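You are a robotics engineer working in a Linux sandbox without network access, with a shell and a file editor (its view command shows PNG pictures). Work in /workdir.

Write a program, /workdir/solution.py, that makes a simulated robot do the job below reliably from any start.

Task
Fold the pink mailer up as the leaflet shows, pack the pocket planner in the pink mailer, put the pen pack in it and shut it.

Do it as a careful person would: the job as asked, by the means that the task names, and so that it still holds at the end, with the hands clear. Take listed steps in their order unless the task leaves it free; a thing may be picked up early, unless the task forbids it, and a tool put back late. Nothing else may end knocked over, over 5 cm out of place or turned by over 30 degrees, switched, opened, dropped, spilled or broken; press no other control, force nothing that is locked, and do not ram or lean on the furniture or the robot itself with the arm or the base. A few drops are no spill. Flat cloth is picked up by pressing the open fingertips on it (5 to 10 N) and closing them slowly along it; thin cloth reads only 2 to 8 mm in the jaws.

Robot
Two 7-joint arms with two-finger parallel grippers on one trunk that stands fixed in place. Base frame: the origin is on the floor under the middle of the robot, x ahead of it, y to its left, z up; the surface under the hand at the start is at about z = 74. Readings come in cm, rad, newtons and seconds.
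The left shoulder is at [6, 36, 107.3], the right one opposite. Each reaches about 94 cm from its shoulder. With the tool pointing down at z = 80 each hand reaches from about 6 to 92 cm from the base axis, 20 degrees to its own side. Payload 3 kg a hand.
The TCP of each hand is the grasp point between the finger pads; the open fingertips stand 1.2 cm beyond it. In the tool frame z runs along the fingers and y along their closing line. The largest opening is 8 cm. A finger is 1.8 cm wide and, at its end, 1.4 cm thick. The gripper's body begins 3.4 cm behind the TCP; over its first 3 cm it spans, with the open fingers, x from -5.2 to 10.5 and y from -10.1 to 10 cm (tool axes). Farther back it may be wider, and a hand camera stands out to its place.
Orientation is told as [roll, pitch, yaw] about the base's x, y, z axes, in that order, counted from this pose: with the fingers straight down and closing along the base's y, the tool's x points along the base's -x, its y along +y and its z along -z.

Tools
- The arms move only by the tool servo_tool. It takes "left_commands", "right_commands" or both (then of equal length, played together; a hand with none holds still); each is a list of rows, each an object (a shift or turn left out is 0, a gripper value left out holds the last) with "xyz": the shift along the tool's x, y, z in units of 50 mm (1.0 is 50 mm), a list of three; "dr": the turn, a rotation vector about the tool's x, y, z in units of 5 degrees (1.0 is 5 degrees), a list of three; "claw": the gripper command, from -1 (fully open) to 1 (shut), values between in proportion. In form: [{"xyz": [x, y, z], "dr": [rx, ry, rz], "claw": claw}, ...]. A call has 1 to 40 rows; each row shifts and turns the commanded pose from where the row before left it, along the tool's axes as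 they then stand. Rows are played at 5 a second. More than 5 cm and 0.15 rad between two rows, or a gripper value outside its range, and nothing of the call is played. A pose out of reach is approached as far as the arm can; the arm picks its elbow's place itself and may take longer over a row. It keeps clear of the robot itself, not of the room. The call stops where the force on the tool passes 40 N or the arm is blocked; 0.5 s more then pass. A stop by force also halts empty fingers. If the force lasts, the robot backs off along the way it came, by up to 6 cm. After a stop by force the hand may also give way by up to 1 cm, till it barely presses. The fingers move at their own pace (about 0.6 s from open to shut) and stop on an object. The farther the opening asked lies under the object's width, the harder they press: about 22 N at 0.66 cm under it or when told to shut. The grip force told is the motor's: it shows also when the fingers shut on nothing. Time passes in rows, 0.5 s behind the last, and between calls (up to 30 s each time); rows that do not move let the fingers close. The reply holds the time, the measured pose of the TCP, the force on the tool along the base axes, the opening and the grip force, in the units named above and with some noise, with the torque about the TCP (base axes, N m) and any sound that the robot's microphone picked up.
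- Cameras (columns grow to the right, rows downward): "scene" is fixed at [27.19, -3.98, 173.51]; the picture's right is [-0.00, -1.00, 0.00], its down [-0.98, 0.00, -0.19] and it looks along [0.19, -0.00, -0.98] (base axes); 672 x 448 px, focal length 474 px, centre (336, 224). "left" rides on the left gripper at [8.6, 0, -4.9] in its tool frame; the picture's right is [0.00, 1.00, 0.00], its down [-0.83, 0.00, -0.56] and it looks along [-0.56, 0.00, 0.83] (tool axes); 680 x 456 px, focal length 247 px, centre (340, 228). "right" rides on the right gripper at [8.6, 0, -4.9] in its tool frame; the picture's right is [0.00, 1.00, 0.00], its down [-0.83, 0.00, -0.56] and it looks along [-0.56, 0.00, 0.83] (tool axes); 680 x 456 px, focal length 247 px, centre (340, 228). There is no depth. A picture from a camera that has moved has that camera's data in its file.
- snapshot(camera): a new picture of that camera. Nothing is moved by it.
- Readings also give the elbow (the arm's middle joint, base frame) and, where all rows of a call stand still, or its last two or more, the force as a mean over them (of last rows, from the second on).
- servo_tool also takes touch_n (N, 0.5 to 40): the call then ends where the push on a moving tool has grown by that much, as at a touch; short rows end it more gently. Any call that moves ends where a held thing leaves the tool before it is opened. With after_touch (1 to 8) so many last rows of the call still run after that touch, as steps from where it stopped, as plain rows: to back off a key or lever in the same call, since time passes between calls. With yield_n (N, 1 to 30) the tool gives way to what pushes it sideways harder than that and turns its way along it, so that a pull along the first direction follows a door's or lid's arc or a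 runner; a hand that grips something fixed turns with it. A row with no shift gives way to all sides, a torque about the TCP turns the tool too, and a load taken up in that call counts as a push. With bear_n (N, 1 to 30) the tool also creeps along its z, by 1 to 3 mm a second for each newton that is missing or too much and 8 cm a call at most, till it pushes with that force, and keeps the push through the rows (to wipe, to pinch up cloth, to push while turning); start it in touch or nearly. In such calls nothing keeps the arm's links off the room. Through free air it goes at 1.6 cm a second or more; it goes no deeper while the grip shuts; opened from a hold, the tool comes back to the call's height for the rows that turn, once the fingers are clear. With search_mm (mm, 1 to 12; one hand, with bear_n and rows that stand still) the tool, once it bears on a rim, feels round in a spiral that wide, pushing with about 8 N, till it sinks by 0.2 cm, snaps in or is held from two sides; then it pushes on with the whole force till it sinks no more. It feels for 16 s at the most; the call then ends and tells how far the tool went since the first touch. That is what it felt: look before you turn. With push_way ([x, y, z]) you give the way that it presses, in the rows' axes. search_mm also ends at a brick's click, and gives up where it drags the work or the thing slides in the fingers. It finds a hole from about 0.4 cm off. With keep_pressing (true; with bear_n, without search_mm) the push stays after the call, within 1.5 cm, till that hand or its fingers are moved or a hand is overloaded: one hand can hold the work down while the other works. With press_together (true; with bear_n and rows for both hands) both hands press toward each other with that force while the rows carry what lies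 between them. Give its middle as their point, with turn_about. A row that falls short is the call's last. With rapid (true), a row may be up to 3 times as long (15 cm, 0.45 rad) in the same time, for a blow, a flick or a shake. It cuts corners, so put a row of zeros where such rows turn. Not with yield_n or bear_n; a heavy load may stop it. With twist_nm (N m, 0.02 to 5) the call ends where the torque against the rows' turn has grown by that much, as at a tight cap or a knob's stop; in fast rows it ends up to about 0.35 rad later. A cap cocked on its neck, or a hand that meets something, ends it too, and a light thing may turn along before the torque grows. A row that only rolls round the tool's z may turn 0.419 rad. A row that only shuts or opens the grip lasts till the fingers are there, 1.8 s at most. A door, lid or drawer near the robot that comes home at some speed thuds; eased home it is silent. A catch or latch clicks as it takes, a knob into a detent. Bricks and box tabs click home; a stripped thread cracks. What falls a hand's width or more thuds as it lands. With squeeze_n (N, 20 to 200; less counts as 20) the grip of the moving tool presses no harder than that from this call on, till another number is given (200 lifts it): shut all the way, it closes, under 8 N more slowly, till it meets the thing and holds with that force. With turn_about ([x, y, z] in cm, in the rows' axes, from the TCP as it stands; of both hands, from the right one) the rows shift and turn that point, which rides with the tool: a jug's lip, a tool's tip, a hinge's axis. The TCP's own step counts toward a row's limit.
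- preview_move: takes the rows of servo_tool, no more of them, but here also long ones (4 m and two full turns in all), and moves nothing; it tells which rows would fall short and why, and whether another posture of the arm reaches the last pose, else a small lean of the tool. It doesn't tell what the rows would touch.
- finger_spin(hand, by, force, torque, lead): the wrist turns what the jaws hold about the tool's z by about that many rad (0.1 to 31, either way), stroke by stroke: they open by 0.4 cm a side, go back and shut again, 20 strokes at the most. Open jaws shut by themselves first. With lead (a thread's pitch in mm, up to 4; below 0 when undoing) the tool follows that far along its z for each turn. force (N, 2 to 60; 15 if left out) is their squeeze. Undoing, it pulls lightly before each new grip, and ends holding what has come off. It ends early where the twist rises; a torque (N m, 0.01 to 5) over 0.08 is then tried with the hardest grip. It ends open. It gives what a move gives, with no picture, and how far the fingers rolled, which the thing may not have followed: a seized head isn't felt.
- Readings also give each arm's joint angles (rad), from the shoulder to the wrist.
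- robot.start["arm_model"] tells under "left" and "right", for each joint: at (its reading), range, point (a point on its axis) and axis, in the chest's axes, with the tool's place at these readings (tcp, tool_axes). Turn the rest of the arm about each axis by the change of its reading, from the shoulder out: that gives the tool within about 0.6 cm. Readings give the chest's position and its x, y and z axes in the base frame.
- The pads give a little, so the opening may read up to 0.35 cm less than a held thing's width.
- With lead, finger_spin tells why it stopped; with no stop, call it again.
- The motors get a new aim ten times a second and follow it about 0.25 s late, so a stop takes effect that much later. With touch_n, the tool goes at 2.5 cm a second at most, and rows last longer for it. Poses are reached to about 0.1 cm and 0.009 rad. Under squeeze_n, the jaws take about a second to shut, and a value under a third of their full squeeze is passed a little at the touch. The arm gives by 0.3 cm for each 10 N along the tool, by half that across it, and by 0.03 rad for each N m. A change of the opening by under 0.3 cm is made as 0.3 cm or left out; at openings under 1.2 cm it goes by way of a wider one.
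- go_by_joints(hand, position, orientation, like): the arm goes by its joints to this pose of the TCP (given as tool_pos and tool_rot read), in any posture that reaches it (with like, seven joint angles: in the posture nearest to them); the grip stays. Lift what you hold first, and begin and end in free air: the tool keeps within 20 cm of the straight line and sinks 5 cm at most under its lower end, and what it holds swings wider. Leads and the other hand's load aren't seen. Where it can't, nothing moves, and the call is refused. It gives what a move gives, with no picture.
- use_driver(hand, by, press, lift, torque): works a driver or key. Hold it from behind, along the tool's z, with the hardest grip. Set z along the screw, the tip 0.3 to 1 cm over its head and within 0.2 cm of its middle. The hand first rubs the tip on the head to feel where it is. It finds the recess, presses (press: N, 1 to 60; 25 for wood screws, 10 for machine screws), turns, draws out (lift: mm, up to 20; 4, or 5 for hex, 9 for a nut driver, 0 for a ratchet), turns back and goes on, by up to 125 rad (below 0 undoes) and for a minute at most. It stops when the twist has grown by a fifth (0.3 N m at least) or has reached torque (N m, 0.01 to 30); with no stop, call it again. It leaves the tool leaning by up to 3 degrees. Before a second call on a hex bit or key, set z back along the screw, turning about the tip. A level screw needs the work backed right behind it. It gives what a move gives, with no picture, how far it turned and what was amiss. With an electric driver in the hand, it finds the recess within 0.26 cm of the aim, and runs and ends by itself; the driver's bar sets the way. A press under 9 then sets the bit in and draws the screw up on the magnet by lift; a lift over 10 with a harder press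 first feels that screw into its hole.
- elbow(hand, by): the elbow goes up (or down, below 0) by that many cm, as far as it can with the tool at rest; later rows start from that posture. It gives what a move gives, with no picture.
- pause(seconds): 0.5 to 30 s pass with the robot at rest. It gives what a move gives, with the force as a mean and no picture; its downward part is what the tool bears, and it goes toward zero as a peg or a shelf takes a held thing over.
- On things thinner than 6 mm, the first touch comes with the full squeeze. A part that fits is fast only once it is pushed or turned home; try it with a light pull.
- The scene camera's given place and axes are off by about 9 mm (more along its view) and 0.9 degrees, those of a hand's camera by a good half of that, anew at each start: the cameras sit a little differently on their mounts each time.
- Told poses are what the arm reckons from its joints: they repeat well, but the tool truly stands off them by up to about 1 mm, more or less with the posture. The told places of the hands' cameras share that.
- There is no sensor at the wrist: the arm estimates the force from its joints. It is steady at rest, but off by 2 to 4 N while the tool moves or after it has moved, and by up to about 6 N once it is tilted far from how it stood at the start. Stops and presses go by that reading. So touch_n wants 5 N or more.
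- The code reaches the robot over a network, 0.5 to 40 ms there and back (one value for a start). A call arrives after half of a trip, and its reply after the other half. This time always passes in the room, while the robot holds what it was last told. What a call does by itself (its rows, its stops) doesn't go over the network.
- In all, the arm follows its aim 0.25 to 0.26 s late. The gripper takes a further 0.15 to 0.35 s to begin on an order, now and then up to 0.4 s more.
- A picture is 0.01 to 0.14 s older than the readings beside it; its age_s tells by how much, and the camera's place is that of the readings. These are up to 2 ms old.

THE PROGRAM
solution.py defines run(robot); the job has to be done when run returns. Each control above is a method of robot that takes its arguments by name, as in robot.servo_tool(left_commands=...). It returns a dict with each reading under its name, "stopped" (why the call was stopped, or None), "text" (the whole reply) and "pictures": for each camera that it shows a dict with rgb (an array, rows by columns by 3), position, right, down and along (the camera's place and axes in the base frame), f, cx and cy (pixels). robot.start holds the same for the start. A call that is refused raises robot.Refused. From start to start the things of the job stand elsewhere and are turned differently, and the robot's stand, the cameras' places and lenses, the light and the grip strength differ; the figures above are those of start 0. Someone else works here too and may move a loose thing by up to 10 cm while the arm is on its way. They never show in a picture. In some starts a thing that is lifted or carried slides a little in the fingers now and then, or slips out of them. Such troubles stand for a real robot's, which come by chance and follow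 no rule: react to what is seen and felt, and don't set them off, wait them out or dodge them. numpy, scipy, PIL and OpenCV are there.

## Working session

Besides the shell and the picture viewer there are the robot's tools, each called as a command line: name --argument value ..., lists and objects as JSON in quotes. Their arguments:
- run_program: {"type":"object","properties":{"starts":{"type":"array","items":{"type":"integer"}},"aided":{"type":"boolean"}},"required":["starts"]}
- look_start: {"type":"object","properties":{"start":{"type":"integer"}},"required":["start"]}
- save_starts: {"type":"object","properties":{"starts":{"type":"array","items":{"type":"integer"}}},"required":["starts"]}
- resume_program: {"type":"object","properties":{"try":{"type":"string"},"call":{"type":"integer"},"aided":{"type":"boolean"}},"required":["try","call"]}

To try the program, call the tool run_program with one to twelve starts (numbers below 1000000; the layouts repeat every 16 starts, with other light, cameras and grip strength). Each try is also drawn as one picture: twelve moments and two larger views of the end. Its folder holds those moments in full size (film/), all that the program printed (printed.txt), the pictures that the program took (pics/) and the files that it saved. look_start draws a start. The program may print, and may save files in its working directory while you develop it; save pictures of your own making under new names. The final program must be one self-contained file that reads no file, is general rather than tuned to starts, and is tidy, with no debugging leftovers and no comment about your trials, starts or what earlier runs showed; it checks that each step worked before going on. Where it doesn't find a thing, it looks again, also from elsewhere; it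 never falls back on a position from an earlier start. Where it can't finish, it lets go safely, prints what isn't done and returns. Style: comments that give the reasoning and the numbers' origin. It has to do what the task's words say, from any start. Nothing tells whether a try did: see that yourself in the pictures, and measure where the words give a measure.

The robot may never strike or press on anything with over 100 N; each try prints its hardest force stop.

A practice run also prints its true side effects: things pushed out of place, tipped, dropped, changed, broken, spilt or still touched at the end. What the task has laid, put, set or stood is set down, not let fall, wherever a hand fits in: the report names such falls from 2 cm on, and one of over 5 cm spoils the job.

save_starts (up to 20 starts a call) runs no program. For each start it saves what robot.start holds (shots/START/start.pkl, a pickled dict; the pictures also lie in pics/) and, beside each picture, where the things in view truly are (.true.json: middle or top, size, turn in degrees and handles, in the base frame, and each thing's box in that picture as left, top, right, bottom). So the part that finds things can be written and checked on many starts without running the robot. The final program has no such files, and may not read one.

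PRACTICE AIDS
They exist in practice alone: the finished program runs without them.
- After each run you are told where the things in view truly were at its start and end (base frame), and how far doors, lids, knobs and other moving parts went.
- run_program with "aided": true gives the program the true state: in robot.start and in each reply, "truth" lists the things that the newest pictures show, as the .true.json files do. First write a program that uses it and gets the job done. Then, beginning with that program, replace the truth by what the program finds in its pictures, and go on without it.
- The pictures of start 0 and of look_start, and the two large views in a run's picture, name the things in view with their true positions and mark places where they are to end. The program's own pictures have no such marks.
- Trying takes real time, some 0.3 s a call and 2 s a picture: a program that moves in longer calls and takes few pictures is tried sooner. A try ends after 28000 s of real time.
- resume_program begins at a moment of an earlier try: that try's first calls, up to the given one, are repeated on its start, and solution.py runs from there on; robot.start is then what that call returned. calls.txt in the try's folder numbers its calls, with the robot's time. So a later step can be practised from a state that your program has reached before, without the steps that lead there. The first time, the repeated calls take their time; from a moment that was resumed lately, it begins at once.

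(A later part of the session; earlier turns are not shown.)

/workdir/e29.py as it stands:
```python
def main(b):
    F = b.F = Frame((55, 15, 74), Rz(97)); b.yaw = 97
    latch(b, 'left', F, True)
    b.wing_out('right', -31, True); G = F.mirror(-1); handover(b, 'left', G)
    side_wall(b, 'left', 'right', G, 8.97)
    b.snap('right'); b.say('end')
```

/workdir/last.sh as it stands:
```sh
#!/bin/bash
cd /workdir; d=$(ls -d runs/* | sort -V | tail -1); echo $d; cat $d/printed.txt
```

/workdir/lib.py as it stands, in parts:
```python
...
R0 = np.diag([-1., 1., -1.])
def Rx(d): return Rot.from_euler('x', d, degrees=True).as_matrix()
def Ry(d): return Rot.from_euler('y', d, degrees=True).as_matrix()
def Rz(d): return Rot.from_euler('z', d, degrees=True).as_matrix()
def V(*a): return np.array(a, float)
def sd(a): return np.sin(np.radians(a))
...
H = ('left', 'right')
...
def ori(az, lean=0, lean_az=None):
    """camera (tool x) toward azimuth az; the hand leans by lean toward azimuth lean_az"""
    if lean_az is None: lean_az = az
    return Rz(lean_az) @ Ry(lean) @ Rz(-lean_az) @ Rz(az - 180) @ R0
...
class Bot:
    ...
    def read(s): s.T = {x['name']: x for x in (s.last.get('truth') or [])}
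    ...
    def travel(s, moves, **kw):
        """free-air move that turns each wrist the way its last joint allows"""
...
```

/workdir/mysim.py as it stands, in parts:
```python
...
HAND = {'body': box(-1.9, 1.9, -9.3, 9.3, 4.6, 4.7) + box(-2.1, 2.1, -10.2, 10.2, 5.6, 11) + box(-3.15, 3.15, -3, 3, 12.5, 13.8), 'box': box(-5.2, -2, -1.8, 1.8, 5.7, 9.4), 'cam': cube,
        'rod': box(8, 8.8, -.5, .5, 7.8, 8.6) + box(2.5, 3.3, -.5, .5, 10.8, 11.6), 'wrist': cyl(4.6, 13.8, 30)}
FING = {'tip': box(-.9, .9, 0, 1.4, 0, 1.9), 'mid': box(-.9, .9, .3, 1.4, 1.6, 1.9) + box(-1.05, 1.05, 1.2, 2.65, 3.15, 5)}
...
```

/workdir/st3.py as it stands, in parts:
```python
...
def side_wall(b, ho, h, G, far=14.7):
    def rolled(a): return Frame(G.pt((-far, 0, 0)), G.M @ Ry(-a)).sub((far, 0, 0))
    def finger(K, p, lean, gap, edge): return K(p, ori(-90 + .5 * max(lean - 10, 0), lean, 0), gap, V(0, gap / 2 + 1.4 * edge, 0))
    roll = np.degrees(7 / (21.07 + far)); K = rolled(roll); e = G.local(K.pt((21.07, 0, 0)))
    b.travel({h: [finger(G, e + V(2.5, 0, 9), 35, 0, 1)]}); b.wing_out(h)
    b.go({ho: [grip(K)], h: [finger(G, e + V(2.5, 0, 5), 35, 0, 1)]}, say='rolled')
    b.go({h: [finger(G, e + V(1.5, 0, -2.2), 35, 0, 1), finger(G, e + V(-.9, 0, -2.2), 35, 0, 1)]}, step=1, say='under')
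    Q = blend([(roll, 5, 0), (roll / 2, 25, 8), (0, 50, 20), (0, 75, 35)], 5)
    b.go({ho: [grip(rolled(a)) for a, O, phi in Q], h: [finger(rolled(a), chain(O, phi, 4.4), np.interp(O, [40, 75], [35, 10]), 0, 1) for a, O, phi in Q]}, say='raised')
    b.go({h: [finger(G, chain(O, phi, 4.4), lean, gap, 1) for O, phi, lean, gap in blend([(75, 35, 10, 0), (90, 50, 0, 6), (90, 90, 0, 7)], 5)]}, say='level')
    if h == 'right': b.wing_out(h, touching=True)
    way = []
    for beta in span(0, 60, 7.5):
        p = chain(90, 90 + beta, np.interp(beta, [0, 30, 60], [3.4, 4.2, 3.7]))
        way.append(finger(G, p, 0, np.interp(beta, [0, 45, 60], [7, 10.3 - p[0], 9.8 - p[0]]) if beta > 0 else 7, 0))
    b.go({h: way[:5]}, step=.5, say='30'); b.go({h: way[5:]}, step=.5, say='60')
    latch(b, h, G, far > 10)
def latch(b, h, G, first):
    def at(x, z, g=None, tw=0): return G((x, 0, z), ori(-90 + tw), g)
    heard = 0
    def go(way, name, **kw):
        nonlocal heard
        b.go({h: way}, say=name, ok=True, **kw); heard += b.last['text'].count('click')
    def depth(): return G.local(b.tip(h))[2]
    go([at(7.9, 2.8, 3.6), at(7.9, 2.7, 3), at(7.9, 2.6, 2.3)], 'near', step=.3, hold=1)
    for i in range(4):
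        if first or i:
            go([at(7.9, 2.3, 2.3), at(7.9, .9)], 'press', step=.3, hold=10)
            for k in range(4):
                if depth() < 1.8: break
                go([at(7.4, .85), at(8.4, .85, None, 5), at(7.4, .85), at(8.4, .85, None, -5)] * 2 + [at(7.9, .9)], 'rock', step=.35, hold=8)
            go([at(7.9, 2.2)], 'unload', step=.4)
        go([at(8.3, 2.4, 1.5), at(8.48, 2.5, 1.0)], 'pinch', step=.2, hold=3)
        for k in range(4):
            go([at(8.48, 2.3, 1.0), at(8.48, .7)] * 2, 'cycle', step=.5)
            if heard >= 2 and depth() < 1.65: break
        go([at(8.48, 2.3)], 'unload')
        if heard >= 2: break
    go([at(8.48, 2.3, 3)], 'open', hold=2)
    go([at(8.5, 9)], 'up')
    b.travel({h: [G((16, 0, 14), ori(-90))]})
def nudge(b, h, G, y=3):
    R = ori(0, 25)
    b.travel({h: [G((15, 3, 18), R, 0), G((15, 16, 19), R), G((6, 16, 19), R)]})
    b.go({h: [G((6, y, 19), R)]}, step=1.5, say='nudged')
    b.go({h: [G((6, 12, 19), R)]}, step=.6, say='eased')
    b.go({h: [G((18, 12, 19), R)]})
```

resume_program --try "054_start1" --call 105 --aided true

```text
start 1: the program ran to its end; ended at 416 s after 57 calls; force stops 0; side effects: order box front is still touched; picture: runs/066_start1/film.png
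truly, at the start (base frame, cm): pink mailer middle [54.0, 7.7, 74.1], turned 6.0 degrees; pocket planner middle [54.4, -24.8, 75.2], turned -108.0 degrees; pink mailer inside top [54.0, 8.1, 74.3], turned 6.0 degrees; pen pack middle [63.6, -28.1, 75.2], turned -113.0 degrees; pink mailer back wall middle [53.1, 16.1, 74.1], turned to -0.0 degrees (shut 90.0, open 0.0); pink mailer lid middle [52.2, 24.2, 74.1], turned to -0.0 degrees (shut 90.0, open 0.0); pink mailer left back ear middle [42.3, 14.7, 74.1], turned to 0.0 degrees (shut 90.0, open 0.0); pink mailer right back ear middle [63.9, 17.1, 74.1], turned to 0.0 degrees (shut 90.0, open 0.0); pink mailer left lid wing middle [42.4, 23.2, 74.1], turned to 0.0 degrees (shut 90.0, open 0.0); pink mailer right lid wing middle [62.0, 25.3, 74.1], turned to 0.0 degrees (shut 90.0, open 0.0); pink mailer left outer wall middle [42.3, 6.4, 74.1], turned to -0.0 degrees (shut 90.0, open 0.0); pink mailer tuck flap middle [51.3, 32.0, 74.1], turned to -0.0 degrees (shut 90.0, open 0.0); pink mailer right outer wall middle [65.8, 9.1, 74.1], turned to -0.0 degrees (shut 90.0, open 0.0); pink mailer left wall top middle [39.0, 6.1, 74.1], turned to 0.0 degrees (shut 90.0, open 0.0); pink mailer front wall middle [54.9, -0.5, 74.1], turned to 0.0 degrees (shut 90.0, open 0.0); pink mailer right wall top middle [69.0, 9.4, 74.1], turned to 0.0 degrees (shut 90.0, open 0.0)
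truly, at the end (base frame, cm): pink mailer middle [55.0, 15.1, 74.2], turned 97.0 degrees; pocket planner middle [54.4, -24.8, 75.2], turned -108.0 degrees; pink mailer inside top [54.6, 15.1, 74.4], turned 97.0 degrees; pen pack middle [63.6, -28.1, 75.2], turned -113.0 degrees; pink mailer right front ear middle [57.0, 23.9, 77.1], turned to 89.5 degrees (shut 90.0, open 0.0); pink mailer front wall middle [60.4, 15.7, 77.2], turned to 89.7 degrees (shut 90.0, open 0.0); pink mailer right inner wall middle [54.0, 23.2, 77.3], turned to 90.9 degrees (shut 90.0, open 0.0); pink mailer right wall top middle [53.9, 23.5, 80.2], turned to 88.4 degrees (shut 90.0, open 0.0); pink mailer right outer wall middle [53.9, 23.9, 77.2], turned to 89.5 degrees (shut 90.0, open 0.0); pink mailer right back ear middle [50.9, 23.2, 77.1], turned to 89.5 degrees (shut 90.0, open 0.0); pink mailer left lid wing middle [50.5, 4.6, 85.3], turned to -3.9 degrees (shut 90.0, open 0.0); pink mailer left wall top middle [56.0, 6.6, 80.1], turned to 80.3 degrees (shut 90.0, open 0.0); pink mailer back wall middle [49.6, 14.4, 77.2], turned to 89.3 degrees (shut 90.0, open 0.0); pink mailer right lid wing middle [48.2, 24.1, 85.5], turned to -1.1 degrees (shut 90.0, open 0.0); pink mailer left outer wall middle [56.1, 6.3, 77.1], turned to 89.6 degrees (shut 90.0, open 0.0); pink mailer lid middle [49.4, 14.4, 85.4], turned to -0.8 degrees (shut 90.0, open 0.0)
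truly, parts that move: pink mailer back wall turns from 90 (shut) to 0 (open) degrees: -0 at the start, -0 to 89.3 on the way, 89.3 at the end; pink mailer lid turns from 90 (shut) to 0 (open) degrees: -0 at the start, -0.8 to 0.6 on the way, -0.8 at the end; pink mailer left back ear turns from 90 (shut) to 0 (open) degrees: 0 at the start, 0 to 93.7 on the way, 89.5 at the end; pink mailer right back ear turns from 90 (shut) to 0 (open) degrees: 0 at the start, 0 to 90.1 on the way, 89.5 at the end; pink mailer left lid wing turns from 90 (shut) to 0 (open) degrees: 0 at the start, -3.9 to 0 on the way, -3.9 at the end; pink mailer right lid wing turns from 90 (shut) to 0 (open) degrees: 0 at the start, -1.3 to 0 on the way, -1.1 at the end; pink mailer left outer wall turns from 90 (shut) to 0 (open) degrees: -0 at the start, -0 to 90.4 on the way, 89.6 at the end; pink mailer tuck flap turns from 90 (shut) to 0 (open) degrees: -0 at the start, -0 to -0 on the way, -0 at the end
=90 lb=90 rb=90 lO=90 rO=90 rT=89 rI=91
cycle #41 L[5.0 -5.4 3.4] F[1 -0 -3] g0.27 R[-8.4 -0.0 1.7] F[-7 6 21] g1.11 M[0.1 0.1 0.2] 0 t0 F=90 B=88 lf=90 rf=90 lb=90 rb=90 lO=90 rO=90 rT=89 rI=91
cycle #42 L[5.0 -5.4 3.4] F[1 -1 -3] g0.27 R[-8.4 -0.1 1.7] F[-5 4 20] g1.09 M[0.1 0.1 0.2] 0 t0 F=90 B=88 lf=90 rf=90 lb=90 rb=90 lO=90 rO=90 rT=89 rI=91
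cycle #43 L[5.0 -5.4 3.4] F[1 -1 -2] g0.27 R[-8.4 -0.1 1.7] F[-4 4 20] g1.09 M[0.1 0.1 0.2] 0 t0 F=90 B=88 lf=90 rf=90 lb=90 rb=90 lO=90 rO=90 rT=89 rI=91
unload #44 L[4.9 -5.4 3.5] F[0 -1 2] g0.27 R[-8.5 0.0 2.2] F[-0 1 -4] g1.07 M[-0.1 0.1 0.4] 0 t1 F=90 B=88 lf=90 rf=90 lb=90 rb=90 lO=90 rO=90 rT=89 rI=91
press #45 L[5.0 -5.4 3.4] F[0 -0 -1] g0.27 R[-7.9 -0.1 1.5] F[-1 1 12] g2.37 M[0.1 0.1 0.2] 0 t0 F=90 B=88 lf=89 rf=90 lb=90 rb=90 lO=89 rO=90 rT=89 rI=91
unload #46 L[5.0 -5.4 3.4] F[0 1 -0] g0.27 R[-7.9 -0.0 2.2] F[-1 1 -0] g2.31 M[0.0 0.1 0.3] 0 t1 F=90 B=88 lf=89 rf=90 lb=90 rb=90 lO=89 rO=90 rT=89 rI=91
  NOTE 47 STOP stopped in row 7 (right hand): the held thing left the tool; the commanded pose is now the measured 
pinch #47 L[5.0 -5.4 3.5] F[2 0 0] g0.27 R[-8.5 -0.0 2.5] F[-1 1 -2] g0.92 M[0.0 0.0 0.3] 0 t1 F=89 B=88 lf=90 rf=90 lb=90 rb=89 lO=90 rO=90 rT=88 rI=91
  NOTE 48 heard: click, click
cycle #48 L[5.0 -5.4 3.4] F[2 0 -3] g0.27 R[-8.4 -0.1 2.2] F[-7 7 31] g0.92 M[0.1 -0.0 0.2] 0 t0 F=90 B=89 lf=90 rf=90 lb=90 rb=90 lO=90 rO=90 rT=88 rI=91
cycle #49 L[5.0 -5.4 3.4] F[1 0 -3] g0.27 R[-8.4 -0.0 2.1] F[-6 5 30] g0.92 M[0.1 0.1 0.2] 0 t0 F=90 B=89 lf=90 rf=90 lb=90 rb=90 lO=90 rO=90 rT=88 rI=91
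cycle #50 L[5.1 -5.4 3.4] F[2 0 -3] g0.27 R[-8.4 -0.0 2.1] F[-7 6 30] g0.92 M[0.1 0.1 0.2] 0 t1 F=90 B=89 lf=90 rf=90 lb=90 rb=90 lO=90 rO=90 rT=88 rI=91
cycle #51 L[5.1 -5.4 3.4] F[3 1 -2] g0.27 R[-8.4 -0.0 2.1] F[-9 9 29] g0.92 M[0.1 0.1 0.2] 0 t0 F=90 B=89 lf=90 rf=90 lb=90 rb=90 lO=90 rO=90 rT=88 rI=91
unload #52 L[5.0 -5.4 3.5] F[3 3 -0] g0.27 R[-8.5 -0.0 2.3] F[-0 0 -2] g0.92 M[0.1 0.1 0.3] 0 t0 F=90 B=89 lf=90 rf=90 lb=90 rb=90 lO=90 rO=90 rT=88 rI=91
open #53 L[5.0 -5.4 3.5] F[1 2 -1] g0.27 R[-8.5 -0.0 2.3] F[0 1 -1] g3.02 M[0.1 -0.0 0.2] 0 t0 F=90 B=89 lf=90 rf=90 lb=90 rb=90 lO=90 rO=90 rT=88 rI=91
up #54 L[5.0 -5.4 3.5] F[1 1 -1] g0.27 R[-8.5 0.0 9.0] F[-1 -0 -1] g3.02 M[0.1 -0.0 0.2] 0 t0 F=90 B=89 lf=90 rf=90 lb=90 rb=90 lO=90 rO=90 rT=88 rI=91
end #57 L[5.0 -5.4 3.4] F[0 -0 -3] g0.27 R[-16.0 0.0 14.0] F[0 1 -1] g3.02 M[0.1 -0.0 0.2] 0 t0 F=90 B=89 rf=90 rb=90 lO=90 lT=80 rO=90 rT=88 rI=91 lW=-4
```

```bash
cd /workdir; ./last.sh | cut -c1-200 | head -22
```

```text
runs/066_start1
near #1 L[7.8 0.0 2.6] F[-4 -0 1] g2.42 R[-4.9 -5.3 3.4] F[5 1 -1] g0.27 M[0.1 0.1 0.2] 0 t1 F=88 B=77 lf=91 rf=92 lb=94 rb=89 rO=89 rT=54 rI=105
press #2 L[7.8 -0.0 2.0] F[1 5 34] g2.44 R[-4.9 -5.3 3.2] F[5 0 -4] g0.27 M[0.0 0.1 0.2] 0 t0 F=90 B=78 lf=91 rf=92 lb=94 rb=89 rO=89 rT=56 rI=105
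  NOTE 3 STOP stopped in row 28 (left hand): the held thing left the tool; the commanded pose is now the measured 
rock #3 L[7.8 -0.2 1.9] F[-1 -0 4] g2.31 R[-5.0 -5.4 3.3] F[1 -1 -2] g0.27 M[-0.1 0.0 0.2] 0 t1 F=89 B=80 lf=91 rf=91 lb=94 rb=89 rO=89 rT=65 rI=99
rock #4 L[7.8 -0.2 1.7] F[-0 -2 22] g2.27 R[-5.0 -5.4 3.3] F[-0 0 -2] g0.27 M[-0.1 0.1 0.2] 0 t1 F=90 B=82 lf=91 rf=90 lb=94 rb=89 rO=89 rT=81 rI=84
unload #5 L[7.9 -0.0 2.1] F[-2 -1 -2] g2.29 R[-4.9 -5.4 3.4] F[1 1 0] g0.27 M[0.0 0.1 0.2] 0 t1 F=89 B=82 lf=91 rf=90 lb=94 rb=89 rO=89 rT=73 rI=90
pinch #6 L[8.4 0.0 2.4] F[-2 1 -3] g1.03 R[-4.9 -5.4 3.3] F[1 1 -0] g0.27 M[0.0 0.1 0.2] 0 t1 F=89 B=82 lf=91 rf=90 lb=94 rb=90 rO=90 rT=69 rI=110
  NOTE 7 heard: click, click
cycle #7 L[8.4 -0.1 1.7] F[3 4 28] g1.03 R[-5.0 -5.4 3.3] F[-0 -0 -4] g0.27 M[0.0 0.1 0.2] 0 t0 F=90 B=82 lf=91 rf=90 lb=94 rb=90 rO=90 rT=80 rI=99
cycle #8 L[8.4 -0.1 1.6] F[2 5 25] g1.07 R[-4.9 -5.4 3.3] F[1 -1 -4] g0.27 M[0.0 0.0 0.2] 0 t0 F=90 B=88 lf=91 rf=90 lb=94 rb=90 rO=90 rT=90 rI=90
unload #9 L[8.4 -0.0 2.2] F[-2 1 -4] g1.03 R[-4.9 -5.4 3.3] F[2 -1 -1] g0.27 M[0.0 0.0 0.3] 0 t0 F=90 B=88 lf=91 rf=90 lb=94 rb=90 rO=90 rT=89 rI=90
open #10 L[8.5 -0.0 2.2] F[-0 1 -3] g3.02 R[-4.9 -5.4 3.3] F[0 -0 -2] g0.27 M[0.0 0.0 0.2] 0 t0 F=90 B=88 lf=91 rf=90 lb=94 rb=90 rO=90 rT=89 rI=91
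up #11 L[8.5 0.0 8.9] F[-1 -0 -1] g3.02 R[-4.9 -5.4 3.3] F[-0 0 -2] g0.27 M[0.0 0.0 0.2] 0 t0 F=90 B=88 lf=91 rf=90 lb=94 rb=90 rO=90 rT=89 rI=91
handed #19 L[5.0 -5.4 3.4] F[-0 1 -1] g0.27 R[-17.5 -4.9 14.9] F[-0 0 -1] g2.48 M[0.0 0.1 0.2] 0 t0 F=89 B=88 lf=91 rf=90 lb=94 rb=90 rO=90 rT=89 rI=91
rolled #23 L[5.9 -5.4 4.3] F[-1 -1 -2] g0.27 R[-24.0 0.3 11.1] F[-0 0 -2] g0.00 M[0.3 0.1 2.3] 0 t13 F=89 B=88 lf=91 rf=90 lb=94 rb=90 rO=90 rT=89 rI=91
under #24 L[5.9 -5.4 4.3] F[-1 -1 -2] g0.27 R[-20.5 0.3 4.0] F[-1 0 -1] g0.00 M[0.3 0.1 2.2] 0 t13 F=89 B=88 lf=91 rf=90 lb=94 rb=90 rO=90 rT=89 rI=91
raised #25 L[4.9 -5.4 3.4] F[-0 -1 -3] g0.27 R[-10.3 -0.0 10.5] F[-1 1 -0] g0.00 M[-0.1 0.1 0.2] 0 t1 F=89 B=88 lf=91 rf=90 lb=94 rb=90 lO=86 rO=90 rT=89 rI=91
level #26 L[4.9 -5.4 3.3] F[-0 1 -1] g0.27 R[-8.8 -0.0 6.7] F[0 -1 1] g7.03 M[0.0 0.1 0.2] 0 t0 F=89 B=88 lf=91 rf=90 lb=94 rb=90 lO=89 rO=90 rT=89 rI=91
30 #28 L[4.9 -5.4 3.3] F[-0 -0 -1] g0.27 R[-7.7 -0.0 4.5] F[-1 1 2] g6.19 M[0.0 0.1 0.2] 0 t0 F=89 B=88 lf=91 rf=90 lb=94 rb=90 lO=90 rO=90 rT=89 rI=91
60 #29 L[4.9 -5.4 3.3] F[-2 0 -1] g0.27 R[-8.0 -0.0 3.1] F[2 2 2] g3.65 M[-0.1 0.0 0.2] 0 t0 F=89 B=88 lf=91 rf=90 lb=92 rb=90 lO=89 rO=90 rT=89 rI=91
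near #30 L[5.0 -5.4 3.3] F[1 -1 -1] g0.27 R[-7.9 -0.0 2.7] F[-2 3 1] g2.21 M[0.0 0.0 0.2] 0 t0 F=90 B=88 lf=91 rf=90 lb=91 rb=90 lO=90 rO=90 rT=89 rI=91
```

```bash
cd /workdir; ./last.sh | cut -c1-230 | sed -n '23,40p' | sed 's/L\[[^]]*\] F\[[^]]*\] g0.27//; s/F=.*//'
```

```text
pinch #31  R[-8.3 -0.1 2.7] F[2 3 4] g1.72 M[-0.1 0.0 0.1] 1 t0 
cycle #32  R[-8.3 -0.2 2.3] F[-3 6 33] g1.68 M[-0.1 0.0 0.1] 1 t0 
cycle #33  R[-8.4 -0.1 1.7] F[-7 7 21] g1.11 M[0.0 0.1 0.2] 0 t0 
cycle #34  R[-8.4 -0.1 1.7] F[-6 7 20] g1.13 M[0.0 0.1 0.2] 0 t0 
cycle #35  R[-8.4 -0.0 1.7] F[-7 7 19] g1.13 M[0.0 0.1 0.2] 0 t0 
unload #36  R[-8.5 -0.0 2.1] F[-2 2 -4] g1.09 M[0.0 0.1 0.4] 0 t1 
press #37  R[-7.8 -0.1 1.5] F[-3 1 11] g2.42 M[0.0 0.1 0.2] 0 t0 
unload #38  R[-7.9 -0.0 2.1] F[-2 0 -1] g2.35 M[0.0 0.1 0.3] 0 t1 
  NOTE 39 STOP stopped in row 7 (right hand): the held thing left the tool; the commanded pose is now the measured 
pinch #39  R[-8.5 -0.0 2.4] F[-0 0 -2] g0.94 M[0.0 0.1 0.3] 0 t1 
cycle #40  R[-8.4 -0.0 1.7] F[-4 5 20] g1.09 M[0.1 0.1 0.2] 0 t0 
cycle #41  R[-8.4 -0.0 1.7] F[-7 6 21] g1.11 M[0.1 0.1 0.2] 0 t0 
cycle #42  R[-8.4 -0.1 1.7] F[-5 4 20] g1.09 M[0.1 0.1 0.2] 0 t0 
cycle #43  R[-8.4 -0.1 1.7] F[-4 4 20] g1.09 M[0.1 0.1 0.2] 0 t0 
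unload #44  R[-8.5 0.0 2.2] F[-0 1 -4] g1.07 M[-0.1 0.1 0.4] 0 t1 
press #45  R[-7.9 -0.1 1.5] F[-1 1 12] g2.37 M[0.1 0.1 0.2] 0 t0 
unload #46  R[-7.9 -0.0 2.2] F[-1 1 -0] g2.31 M[0.0 0.1 0.3] 0 t1 
  NOTE 47 STOP stopped in row 7 (right hand): the held thing left the tool; the commanded pose is now the measured 
```

```bash
cd /workdir; python - <<'E'
s=open('st3.py').read()
i=s.index("    for i in range(4):\n        if first or i:"); j=s.index("def nudge")
s=s[:i]+'''    def bear_down(x, deep):
        go([at(x, 2.3, 2.3), at(x, .9)], 'press', step=.3, hold=10)
        for k in range(4):
            if depth() < deep: break
            go([at(x - .5, .85), at(x + .5, .85, None, 5), at(x - .5, .85), at(x + .5, .85, None, -5)] * 2 + [at(x, .9)], 'rock', step=.35, hold=8)
        go([at(x, 2.2)], 'unload', step=.4)
    for i in range(4):
        bear_down(7.9, 1.8)
        for x, gap in ((8.7, 1.0), (8.48, .5), (8.7, 1.0), (8.48, .5)):
            go([at(8.48, 2.2, 1.5), at(x, 2.6, gap)], 'pinch', step=.2, hold=3)
            go([at(x, 2.4, gap), at(x, .7 if gap > .9 else 1)] * 2, 'cycle', step=.5)
            if heard >= 2: break
        go([at(8.48, 2.3)], 'unload')
        if heard >= 2: break
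    go([at(8.48, 2.3, 2.3)], 'open', hold=2)
    bear_down(8.48, 1.62)
    go([at(8.5, 9)], 'up')
    b.travel({h: [G((16, 0, 14), ori(-90))]})
'''+s[j:]
s=s.replace("def latch(b, h, G, first):","def latch(b, h, G):").replace("    latch(b, h, G, far > 10)\n","    latch(b, h, G)\n")
open('st3.py','w').write(s)
E
sed -i "s/latch(b, 'left', F, True)/latch(b, 'left', F)/" e29.py
cat lib.py st1.py st2.py st3.py e29.py > solution.py
```

```text
(no output)
```

resume_program --try "054_start1" --call 105 --aided true

```text
start 1: the program ran to its end; ended at 387 s after 47 calls; force stops 0; side effects: order box front is still touched; picture: runs/067_start1/film.png
truly, at the start (base frame, cm): pink mailer middle [54.0, 7.7, 74.1], turned 6.0 degrees; pocket planner middle [54.4, -24.8, 75.2], turned -108.0 degrees; pink mailer inside top [54.0, 8.1, 74.3], turned 6.0 degrees; pen pack middle [63.6, -28.1, 75.2], turned -113.0 degrees; pink mailer back wall middle [53.1, 16.1, 74.1], turned to -0.0 degrees (shut 90.0, open 0.0); pink mailer lid middle [52.2, 24.2, 74.1], turned to -0.0 degrees (shut 90.0, open 0.0); pink mailer left back ear middle [42.3, 14.7, 74.1], turned to 0.0 degrees (shut 90.0, open 0.0); pink mailer right back ear middle [63.9, 17.1, 74.1], turned to 0.0 degrees (shut 90.0, open 0.0); pink mailer left lid wing middle [42.4, 23.2, 74.1], turned to 0.0 degrees (shut 90.0, open 0.0); pink mailer right lid wing middle [62.0, 25.3, 74.1], turned to 0.0 degrees (shut 90.0, open 0.0); pink mailer left outer wall middle [42.3, 6.4, 74.1], turned to -0.0 degrees (shut 90.0, open 0.0); pink mailer tuck flap middle [51.3, 32.0, 74.1], turned to -0.0 degrees (shut 90.0, open 0.0); pink mailer right outer wall middle [65.8, 9.1, 74.1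], turned to -0.0 degrees (shut 90.0, open 0.0); pink mailer left wall top middle [39.0, 6.1, 74.1], turned to 0.0 degrees (shut 90.0, open 0.0); pink mailer front wall middle [54.9, -0.5, 74.1], turned to 0.0 degrees (shut 90.0, open 0.0); pink mailer right wall top middle [69.0, 9.4, 74.1], turned to 0.0 degrees (shut 90.0, open 0.0)
truly, at the end (base frame, cm): pink mailer middle [55.0, 15.0, 74.3], turned 97.0 degrees; pocket planner middle [54.4, -24.8, 75.2], turned -108.0 degrees; pink mailer inside top [54.6, 14.9, 74.4], turned 97.0 degrees; pen pack middle [63.6, -28.1, 75.2], turned -113.0 degrees; pink mailer right front ear middle [56.9, 23.8, 77.1], turned to 89.5 degrees (shut 90.0, open 0.0); pink mailer front wall middle [60.3, 15.6, 77.2], turned to 89.9 degrees (shut 90.0, open 0.0); pink mailer right inner wall middle [54.0, 23.0, 77.3], turned to 88.7 degrees (shut 90.0, open 0.0); pink mailer right wall top middle [53.9, 23.4, 80.2], turned to 90.6 degrees (shut 90.0, open 0.0); pink mailer right outer wall middle [53.9, 23.7, 77.3], turned to 89.5 degrees (shut 90.0, open 0.0); pink mailer right back ear middle [50.9, 23.0, 77.1], turned to 89.5 degrees (shut 90.0, open 0.0); pink mailer left lid wing middle [50.6, 4.4, 85.4], turned to -3.9 degrees (shut 90.0, open 0.0); pink mailer left wall top middle [56.1, 6.5, 80.1], turned to 87.5 degrees (shut 90.0, open 0.0); pink mailer back wall middle [49.6, 14.3, 77.2], turned to 89.4 degrees (shut 90.0, open 0.0); pink mailer right lid wing middle [48.2, 24.0, 85.5], turned to -1.1 degrees (shut 90.0, open 0.0); pink mailer left outer wall middle [56.1, 6.2, 77.2], turned to 89.5 degrees (shut 90.0, open 0.0); pink mailer lid middle [49.5, 14.2, 85.4], turned to -0.2 degrees (shut 90.0, open 0.0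)
truly, parts that move: pink mailer back wall turns from 90 (shut) to 0 (open) degrees: -0 at the start, -0 to 89.4 on the way, 89.4 at the end; pink mailer lid turns from 90 (shut) to 0 (open) degrees: -0 at the start, -0.2 to 0.6 on the way, -0.2 at the end; pink mailer left back ear turns from 90 (shut) to 0 (open) degrees: 0 at the start, 0 to 93.7 on the way, 89.5 at the end; pink mailer right back ear turns from 90 (shut) to 0 (open) degrees: 0 at the start, 0 to 90.1 on the way, 89.5 at the end; pink mailer left lid wing turns from 90 (shut) to 0 (open) degrees: 0 at the start, -3.9 to 0 on the way, -3.9 at the end; pink mailer right lid wing turns from 90 (shut) to 0 (open) degrees: 0 at the start, -1.3 to 0 on the way, -1.1 at the end; pink mailer left outer wall turns from 90 (shut) to 0 (open) degrees: -0 at the start, -0 to 90.5 on the way, 89.5 at the end; pink mailer tuck flap turns from 90 (shut) to 0 (open) degrees: -0 at the start, -0 to -0 on the way, -0 at the end
B=88 lf=91 rf=90 lb=94 rb=90 rO=90 rT=91 rI=89
raised #30 L[5.0 -5.4 3.4] F[1 1 -2] g0.27 R[-10.4 -0.1 10.4] F[-0 1 0] g0.00 M[0.0 0.1 0.2] 0 t0 F=89 B=88 lf=91 rf=90 lb=94 rb=90 lO=85 rO=90 rT=91 rI=89
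level #31 L[5.0 -5.4 3.4] F[-1 0 -2] g0.27 R[-8.8 -0.1 6.7] F[1 0 2] g6.95 M[0.0 0.1 0.2] 0 t1 F=89 B=88 lf=91 rf=90 lb=94 rb=90 lO=89 rO=90 rT=91 rI=89
30 #33 L[5.0 -5.4 3.4] F[-0 -0 -1] g0.27 R[-7.6 0.0 4.4] F[-1 1 1] g6.34 M[0.0 0.1 0.2] 0 t0 F=89 B=88 lf=91 rf=90 lb=94 rb=90 lO=90 rO=90 rT=91 rI=89
60 #34 L[5.0 -5.4 3.4] F[-2 -1 -2] g0.27 R[-7.9 -0.0 3.2] F[1 1 1] g3.59 M[0.0 0.0 0.2] 0 t0 F=89 B=88 lf=91 rf=90 lb=93 rb=90 lO=90 rO=90 rT=91 rI=89
near #35 L[5.0 -5.4 3.4] F[-1 -1 -1] g0.27 R[-7.9 0.0 2.7] F[1 -0 2] g2.33 M[0.0 0.0 0.2] 0 t1 F=89 B=88 lf=91 rf=90 lb=92 rb=90 lO=90 rO=90 rT=91 rI=89
press #36 L[5.0 -5.4 3.4] F[0 -2 -4] g0.27 R[-7.7 -0.1 1.7] F[-1 3 16] g2.54 M[0.0 0.0 0.2] 0 t0 F=90 B=88 lf=90 rf=90 lb=91 rb=90 lO=90 rO=90 rT=91 rI=89
unload #37 L[5.0 -5.4 3.5] F[-0 -0 0] g0.27 R[-7.9 -0.0 2.1] F[0 1 -4] g2.44 M[0.0 0.0 0.4] 0 t1 F=90 B=88 lf=89 rf=90 lb=89 rb=90 lO=89 rO=90 rT=91 rI=89
  NOTE 38 STOP stopped in row 9 (right hand): the held thing left the tool; the commanded pose is now the measured 
pinch #38 L[4.9 -5.4 3.4] F[-2 -0 -2] g0.27 R[-8.7 -0.0 2.5] F[1 1 -2] g0.92 M[-0.1 0.0 0.4] 0 t1 F=89 B=88 lf=90 rf=90 lb=90 rb=89 lO=90 rO=90 rT=91 rI=89
  NOTE 39 heard: click, click
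cycle #39 L[4.9 -5.4 3.4] F[-2 -0 -5] g0.27 R[-8.6 -0.0 2.0] F[-4 7 29] g0.92 M[0.0 0.1 0.2] 0 t0 F=90 B=89 lf=90 rf=90 lb=90 rb=90 lO=90 rO=90 rT=91 rI=89
unload #40 L[5.0 -5.4 3.5] F[1 1 -1] g0.27 R[-8.5 0.0 2.3] F[-3 0 -1] g0.92 M[0.1 0.1 0.4] 0 t0 F=90 B=89 lf=90 rf=90 lb=90 rb=90 lO=90 rO=90 rT=91 rI=89
open #41 L[5.0 -5.4 3.5] F[-0 0 -2] g0.27 R[-8.5 0.0 2.3] F[-1 1 1] g2.31 M[0.0 0.0 0.3] 0 t0 F=90 B=89 lf=90 rf=90 lb=90 rb=90 lO=90 rO=90 rT=91 rI=89
press #42 L[5.0 -5.4 3.4] F[0 -0 -5] g0.27 R[-8.4 -0.0 1.5] F[-2 1 12] g2.31 M[0.0 0.0 0.2] 0 t0 F=90 B=89 lf=90 rf=90 lb=90 rb=90 lO=90 rO=90 rT=91 rI=89
unload #43 L[4.9 -5.4 3.5] F[-1 -0 -2] g0.27 R[-8.5 0.1 2.3] F[-1 1 -1] g2.31 M[0.0 0.0 0.3] 0 t0 F=90 B=89 lf=90 rf=90 lb=90 rb=90 lO=90 rO=90 rT=91 rI=89
up #44 L[4.9 -5.4 3.4] F[-1 0 -3] g0.27 R[-8.5 0.0 9.0] F[-0 1 -2] g2.31 M[0.0 0.0 0.3] 0 t0 F=90 B=89 lf=90 rf=90 lb=90 rb=90 lO=90 rO=90 rT=91 rI=89
end #47 L[4.9 -5.4 3.4] F[-1 0 -2] g0.27 R[-16.0 -0.0 14.1] F[0 0 0] g2.31 M[0.0 0.0 0.3] 0 t0 F=90 B=89 rf=90 rb=90 lO=90 lT=88 rO=90 rT=91 rI=89 lW=-4
```

```bash
cd /workdir; ./last.sh | cut -c1-200 | head -20
```

```text
runs/067_start1
near #1 L[7.8 0.0 2.6] F[-4 -1 1] g2.44 R[-4.9 -5.3 3.3] F[5 1 -1] g0.27 M[0.1 0.2 0.2] 0 t1 F=88 B=77 lf=91 rf=92 lb=94 rb=89 rO=89 rT=54 rI=105
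press #2 L[7.8 -0.1 2.0] F[1 5 34] g2.44 R[-4.9 -5.3 3.2] F[5 0 -4] g0.27 M[0.0 0.1 0.2] 0 t0 F=90 B=78 lf=91 rf=92 lb=94 rb=89 rO=89 rT=56 rI=105
rock #3 L[7.8 -0.1 1.9] F[-2 1 28] g2.33 R[-5.0 -5.4 3.3] F[4 2 -4] g0.27 M[-0.1 0.1 0.2] 0 t1 F=89 B=80 lf=91 rf=91 lb=94 rb=89 rO=89 rT=68 rI=96
  NOTE 4 STOP stopped in row 7 (left hand): the held thing left the tool; the commanded pose is now the measured o
rock #4 L[7.8 -0.2 1.8] F[-2 -0 3] g2.29 R[-5.0 -5.4 3.3] F[0 -1 -2] g0.27 M[-0.1 0.0 0.2] 0 t0 F=89 B=81 lf=91 rf=90 lb=94 rb=89 rO=89 rT=69 rI=96
rock #5 L[7.8 -0.2 1.7] F[0 -1 23] g2.29 R[-5.0 -5.4 3.3] F[0 1 -1] g0.27 M[-0.1 0.1 0.2] 0 t0 F=90 B=83 lf=91 rf=89 lb=94 rb=89 rO=89 rT=86 rI=78
unload #6 L[7.9 -0.1 2.1] F[-1 -0 -2] g2.27 R[-4.9 -5.4 3.3] F[2 1 0] g0.27 M[0.0 0.1 0.2] 0 t0 F=89 B=83 lf=91 rf=89 lb=94 rb=89 rO=89 rT=77 rI=87
  NOTE 7 STOP stopped in row 6 (left hand): the held thing left the tool; the commanded pose is now the measured o
pinch #7 L[8.5 -0.0 2.4] F[0 0 -1] g1.34 R[-4.8 -5.3 3.4] F[2 0 0] g0.27 M[0.1 0.1 0.3] 0 t1 F=88 B=82 lf=91 rf=90 lb=94 rb=90 rO=90 rT=69 rI=108
cycle #8 L[8.6 -0.1 1.7] F[2 5 28] g1.01 R[-4.8 -5.3 3.2] F[2 -0 -4] g0.27 M[0.1 0.2 0.2] 0 t0 F=89 B=82 lf=91 rf=90 lb=94 rb=90 rO=90 rT=79 rI=101
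  NOTE 9 heard: click, click
pinch #9 L[8.5 0.0 2.6] F[2 1 -5] g0.92 R[-4.9 -5.4 3.5] F[-1 -1 1] g0.27 M[0.1 0.1 0.4] 0 t1 F=89 B=88 lf=91 rf=90 lb=94 rb=90 rO=90 rT=80 rI=100
cycle #10 L[8.4 -0.1 1.8] F[6 2 19] g0.94 R[-4.9 -5.3 3.3] F[-3 -1 -4] g0.27 M[0.0 0.1 0.2] 0 t0 F=90 B=88 lf=91 rf=90 lb=94 rb=90 rO=90 rT=81 rI=99
unload #11 L[8.5 -0.0 2.2] F[2 -0 -2] g0.92 R[-4.9 -5.4 3.5] F[-2 0 -0] g0.27 M[0.1 0.1 0.5] 0 t1 F=90 B=88 lf=91 rf=90 lb=94 rb=90 rO=90 rT=81 rI=99
open #12 L[8.5 0.0 2.4] F[0 -0 -0] g2.33 R[-4.8 -5.4 3.3] F[0 0 -2] g0.27 M[0.1 0.1 0.3] 0 t0 F=90 B=88 lf=91 rf=90 lb=94 rb=90 rO=90 rT=80 rI=99
press #13 L[8.4 -0.1 1.6] F[1 0 18] g2.33 R[-4.8 -5.4 3.3] F[-1 -1 -4] g0.27 M[0.1 0.1 0.2] 0 t1 F=90 B=88 lf=91 rf=90 lb=94 rb=90 rO=90 rT=90 rI=91
rock #14 L[8.4 -0.1 1.6] F[3 1 19] g2.33 R[-4.8 -5.3 3.3] F[3 1 -3] g0.27 M[0.1 0.1 0.2] 0 t1 F=90 B=88 lf=91 rf=90 lb=94 rb=90 rO=90 rT=91 rI=89
unload #15 L[8.5 0.0 2.3] F[0 1 -1] g2.33 R[-4.8 -5.4 3.4] F[-0 0 -1] g0.27 M[0.0 0.1 0.3] 0 t1 F=90 B=88 lf=91 rf=90 lb=94 rb=89 rO=90 rT=91 rI=89
up #16 L[8.5 0.0 9.1] F[0 0 -1] g2.33 R[-4.8 -5.4 3.4] F[-0 -1 -1] g0.27 M[0.0 0.1 0.3] 0 t1 F=90 B=88 lf=91 rf=90 lb=94 rb=89 rO=90 rT=91 rI=89
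```

```bash
cd /workdir; cat > o1.py <<'E'
import numpy as np, sys
from scipy.spatial import ConvexHull
from scipy.optimize import differential_evolution
import mysim
from lib import Rx,Ry,Rz,R0,V,ori,sd,cd
def edgepts(v,step=.3):
    v=np.array(v,float); H=ConvexHull(v); E={}
    for t,eq in zip(H.simplices,H.equations):
        for a,c in ((0,1),(1,2),(0,2)): E.setdefault(tuple(sorted((t[a],t[c]))),[]).append(eq)
    P=[]
    for (a,c),eq in E.items():
        if abs(eq[0][:3]@eq[1][:3])>.999: continue
        n=int(np.linalg.norm(v[a]-v[c])/step)+2; P.append(np.linspace(v[a],v[c],n))
    return np.vstack(P)-(0,0,1.23)
HP=np.vstack([edgepts(v,.3 if n!='wrist' else 2) for n,v in mysim.HAND.items()]); FP=np.vstack([edgepts(v,.25) for v in mysim.FING.values()])
def hand(gap): return np.vstack([HP,FP+(0,gap/2,0),(FP+(0,gap/2,0))*(1,-1,1)])
BOX=np.array([[-8.97,8.97,-5.55,-5.25,0,5.9],[-8.97,8.97,5.25,5.55,0,6.05],[-8.97,-8,-5.5,5.5,0,6.2],[8,8.97,-5.5,5.5,0,6.2],[-7.67,7.67,5.25,15,6,22],[-10.6,10.6,5.25,15,7,16],[-12.7,12.7,5.25,15,9,15],[-99,99,-99,99,-9,.0]])
def sdf(P,B=BOX):
    d=np.maximum(B[None,:,0::2]-P[:,None],P[:,None]-B[None,:,1::2])
    return (np.linalg.norm(np.maximum(d,0),axis=2)+np.minimum(d.max(2),0)).min(0)
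def pose(x,cam,L):
    b,px,py,pz,pitch,roll,lam,s=x
    Ri=Rz(b)@Ry(pitch)@Rx(roll)
    Rh=Ri@ori(180 if cam>0 else 0,lam,180)
    tip=V(px,py,pz)+Ri@V(-s,0,.85-1.0+.9*abs(sd(lam))*.7)
    return Ri,Rh,tip
def solve(L,W,base,cam,m,fix={}):
    Hc=hand(W+.8); IP=edgepts([(a*L/2,c*W/2,d*.85) for a in(-1,1) for c in(-1,1) for d in(-1,1)],.5)+(0,0,1.23)
    def parts(x):
        Ri,Rh,tip=pose(x,cam,L); I=IP@Ri.T+x[1:4]
        flat=IP@Rz(x[0]).T+x[1:4]
        return sdf(Hc@Rh.T+tip),sdf(I).min(),I[:,2].min()-base,min(5.25-abs(flat[:,1]).max(),8-abs(flat[:,0]).max())
    def f(x):
        a,c,d,e=parts(x)
        return x[3]-base-.85+10*(max(0,m-a.min())+max(0,min(m,.25)-c)+max(0,-d)+max(0,m-e))+.004*(abs(x[4])+abs(x[5])+abs(x[6]))+.03*abs(x[7])
    bd=[(-5,90),(-3,3),(-2,2),(1,8),(-25,25),(-30,30),(-45 if cam>0 else -25,25 if cam>0 else 45),(-L/2+1.5,L/2-1.5)]
    for k,v in fix.items(): bd[k]=v
    r=differential_evolution(f,bd,maxiter=150,popsize=10,seed=1,tol=1e-3,polish=False)
    a,c,d,e=parts(r.x); print(L,cam,m,'drop %.2f'%(r.x[3]-base-.85),'b,x,y,z,pitch,roll,lam,s',np.round(r.x,1),'clear',np.round(a,1),'%.1f low %.1f flat %.1f'%(c,d,e),flush=True)
if __name__=='__main__':
    for cam in (1,-1):
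        solve(10,5.6,.29,cam,.4); solve(11,4.2,2,cam,.4)
E
time python o1.py
```

```text
10 1 0.4 drop 1.13 b,x,y,z,pitch,roll,lam,s [ 1.   0.7 -1.7  2.3  0.  25.7  2.3 -0.2] clear [-0.1  2.7 -0.   2.1  0.1  0.1  0.1  0.1] 0.3 low 0.0 flat 0.7
11 1 0.4 drop 2.86 b,x,y,z,pitch,roll,lam,s [ 33.9  -1.7   0.    5.7 -21.5  29.5   5.7  -1.8] clear [0.4 2.7 0.8 1.9 0.5 0.5 0.5 4.1] 0.6 low 0.0 flat 0.4
10 -1 0.4 drop 1.13 b,x,y,z,pitch,roll,lam,s [-0.   0.4 -1.7  2.3  0.  25.7 -0.  -0. ] clear [-0.1  2.7  3.2  0.8  0.1  0.1  0.1  0.1] 0.3 low 0.0 flat 0.8
11 -1 0.4 drop 2.85 b,x,y,z,pitch,roll,lam,s [ 15.3   1.6  -1.4   5.7 -22.   28.7  10.   -3.9] clear [0.4 3.5 6.9 0.5 0.5 0.6 0.8 4.9] 0.4 low 0.0 flat 0.4
real	1m37.886s
user	1m37.605s
sys	0m0.136s
```

```bash
cd /workdir; python - <<'E'
s=open('o1.py').read()
s=s.replace("10*(max(0,m-a.min())","30*(max(0,m-a.min())")
s=s.replace("def solve(L,W,base,cam,m,fix={}):","""def sdf2(P,lid):
    a=sdf(P,BOX[[0,1,2,3,7]]); Q=(P-(0,5.4,6.05))@Rx(-lid)+(0,5.4,6.05)
    return np.r_[a,sdf(Q,BOX[4:7]).min()]
def solve(L,W,base,cam,m,lid=0,fix={}):""").replace("return sdf(Hc@Rh.T+tip),","return sdf2(Hc@Rh.T+tip,lid),").replace("print(L,cam,m,","print(L,cam,m,lid,")
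s=s[:s.index("if __name__")]+"if __name__=='__main__':\n    for a in eval(sys.argv[1]): solve(*a)\n"
open('o1.py','w').write(s)
E
export OMP_NUM_THREADS=1
python o1.py "[(10,5.6,.29,1,.35,0,{0:(-5,45)}),(10,5.6,.29,-1,.35,0,{0:(-5,45)}),(10,5.6,.29,1,.35,25,{0:(-5,45)}),(10,5.6,.29,-1,.35,25,{0:(-5,45)}),(10,5.6,.29,1,.35,45,{0:(-5,45)})]" > v/o1.txt &
python o1.py "[(11,4.2,2,1,.35,0,{0:(30,45),6:(10,25)}),(11,4.2,2,-1,.35,0,{0:(25,45),6:(10,45)}),(11,4.2,2,1,.35,25),(11,4.2,2,-1,.35,25),(11,4.2,.29,-1,.35,25)]" > v/o2.txt; wait; cat v/o1.txt v/o2.txt
```

```text
10 1 0.35 0 drop 5.27 b,x,y,z,pitch,roll,lam,s [ 1.2  1.3 -2.   6.4 25.  28.2 24.   3.5] clear [0.4 5.  4.5 7.9 5.9 0.4] 0.4 low 2.1 flat 0.4
10 -1 0.35 0 drop 1.38 b,x,y,z,pitch,roll,lam,s [18.4  2.   0.   2.5 -0.9 28.3 34.9  0.8] clear [-0.1  1.8  0.9  4.7  0.   0.2] 0.4 low 0.1 flat 0.4
10 1 0.35 25 drop 3.01 b,x,y,z,pitch,roll,lam,s [ -0.5   0.7   0.7   4.2 -24.9  20.9 -24.5  -3.4] clear [0.4 1.2 4.5 2.4 4.2 0.4] 0.4 low 0.1 flat 1.7
10 -1 0.35 25 drop 2.90 b,x,y,z,pitch,roll,lam,s [ 7.8 -1.2  1.   4.  25.  19.9 25.6  3.5] clear [0.4 1.  2.6 4.7 4.2 0.4] 0.3 low 0.1 flat 0.8
10 1 0.35 45 drop 2.14 b,x,y,z,pitch,roll,lam,s [ -4.6  -0.8   0.6   3.3 -21.7   7.5 -23.   -3.5] clear [0.4 0.4 3.9 3.8 4.1 0.4] 0.3 low 0.0 flat 1.5
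11 1 0.35 0 drop 2.58 b,x,y,z,pitch,roll,lam,s [ 35.1   0.4   0.    5.4 -18.3  29.7  10.7  -2.2] clear [0.4 2.4 1.1 0.6 3.8 0.4] 0.4 low 0.0 flat 0.4
11 -1 0.35 0 drop 3.53 b,x,y,z,pitch,roll,lam,s [35.1  1.2 -0.   6.4 -3.8 14.1 37.6  1.2] clear [0.4 3.3 1.9 4.9 5.  0.4] 0.3 low 2.7 flat 0.4
11 1 0.35 25 drop 1.47 b,x,y,z,pitch,roll,lam,s [-2.6  1.8  1.5  4.3 -6.5 24.9 -6.  -3.5] clear [0.4 0.4 4.3 1.  3.  0.4] 0.7 low 0.0 flat 0.6
11 -1 0.35 25 drop 1.60 b,x,y,z,pitch,roll,lam,s [20.7  1.   0.9  4.5 12.5 12.5 22.   3.9] clear [0.4 1.9 3.4 5.8 4.4 0.4] 0.4 low 0.0 flat 0.4
11 -1 0.35 25 drop 2.28 b,x,y,z,pitch,roll,lam,s [ 29.7   0.5  -0.3   3.4 -18.3  18.6  -3.3  -3. ] clear [0.4 0.6 6.  0.5 2.9 0.4] 0.3 low 0.0 flat 0.4
```

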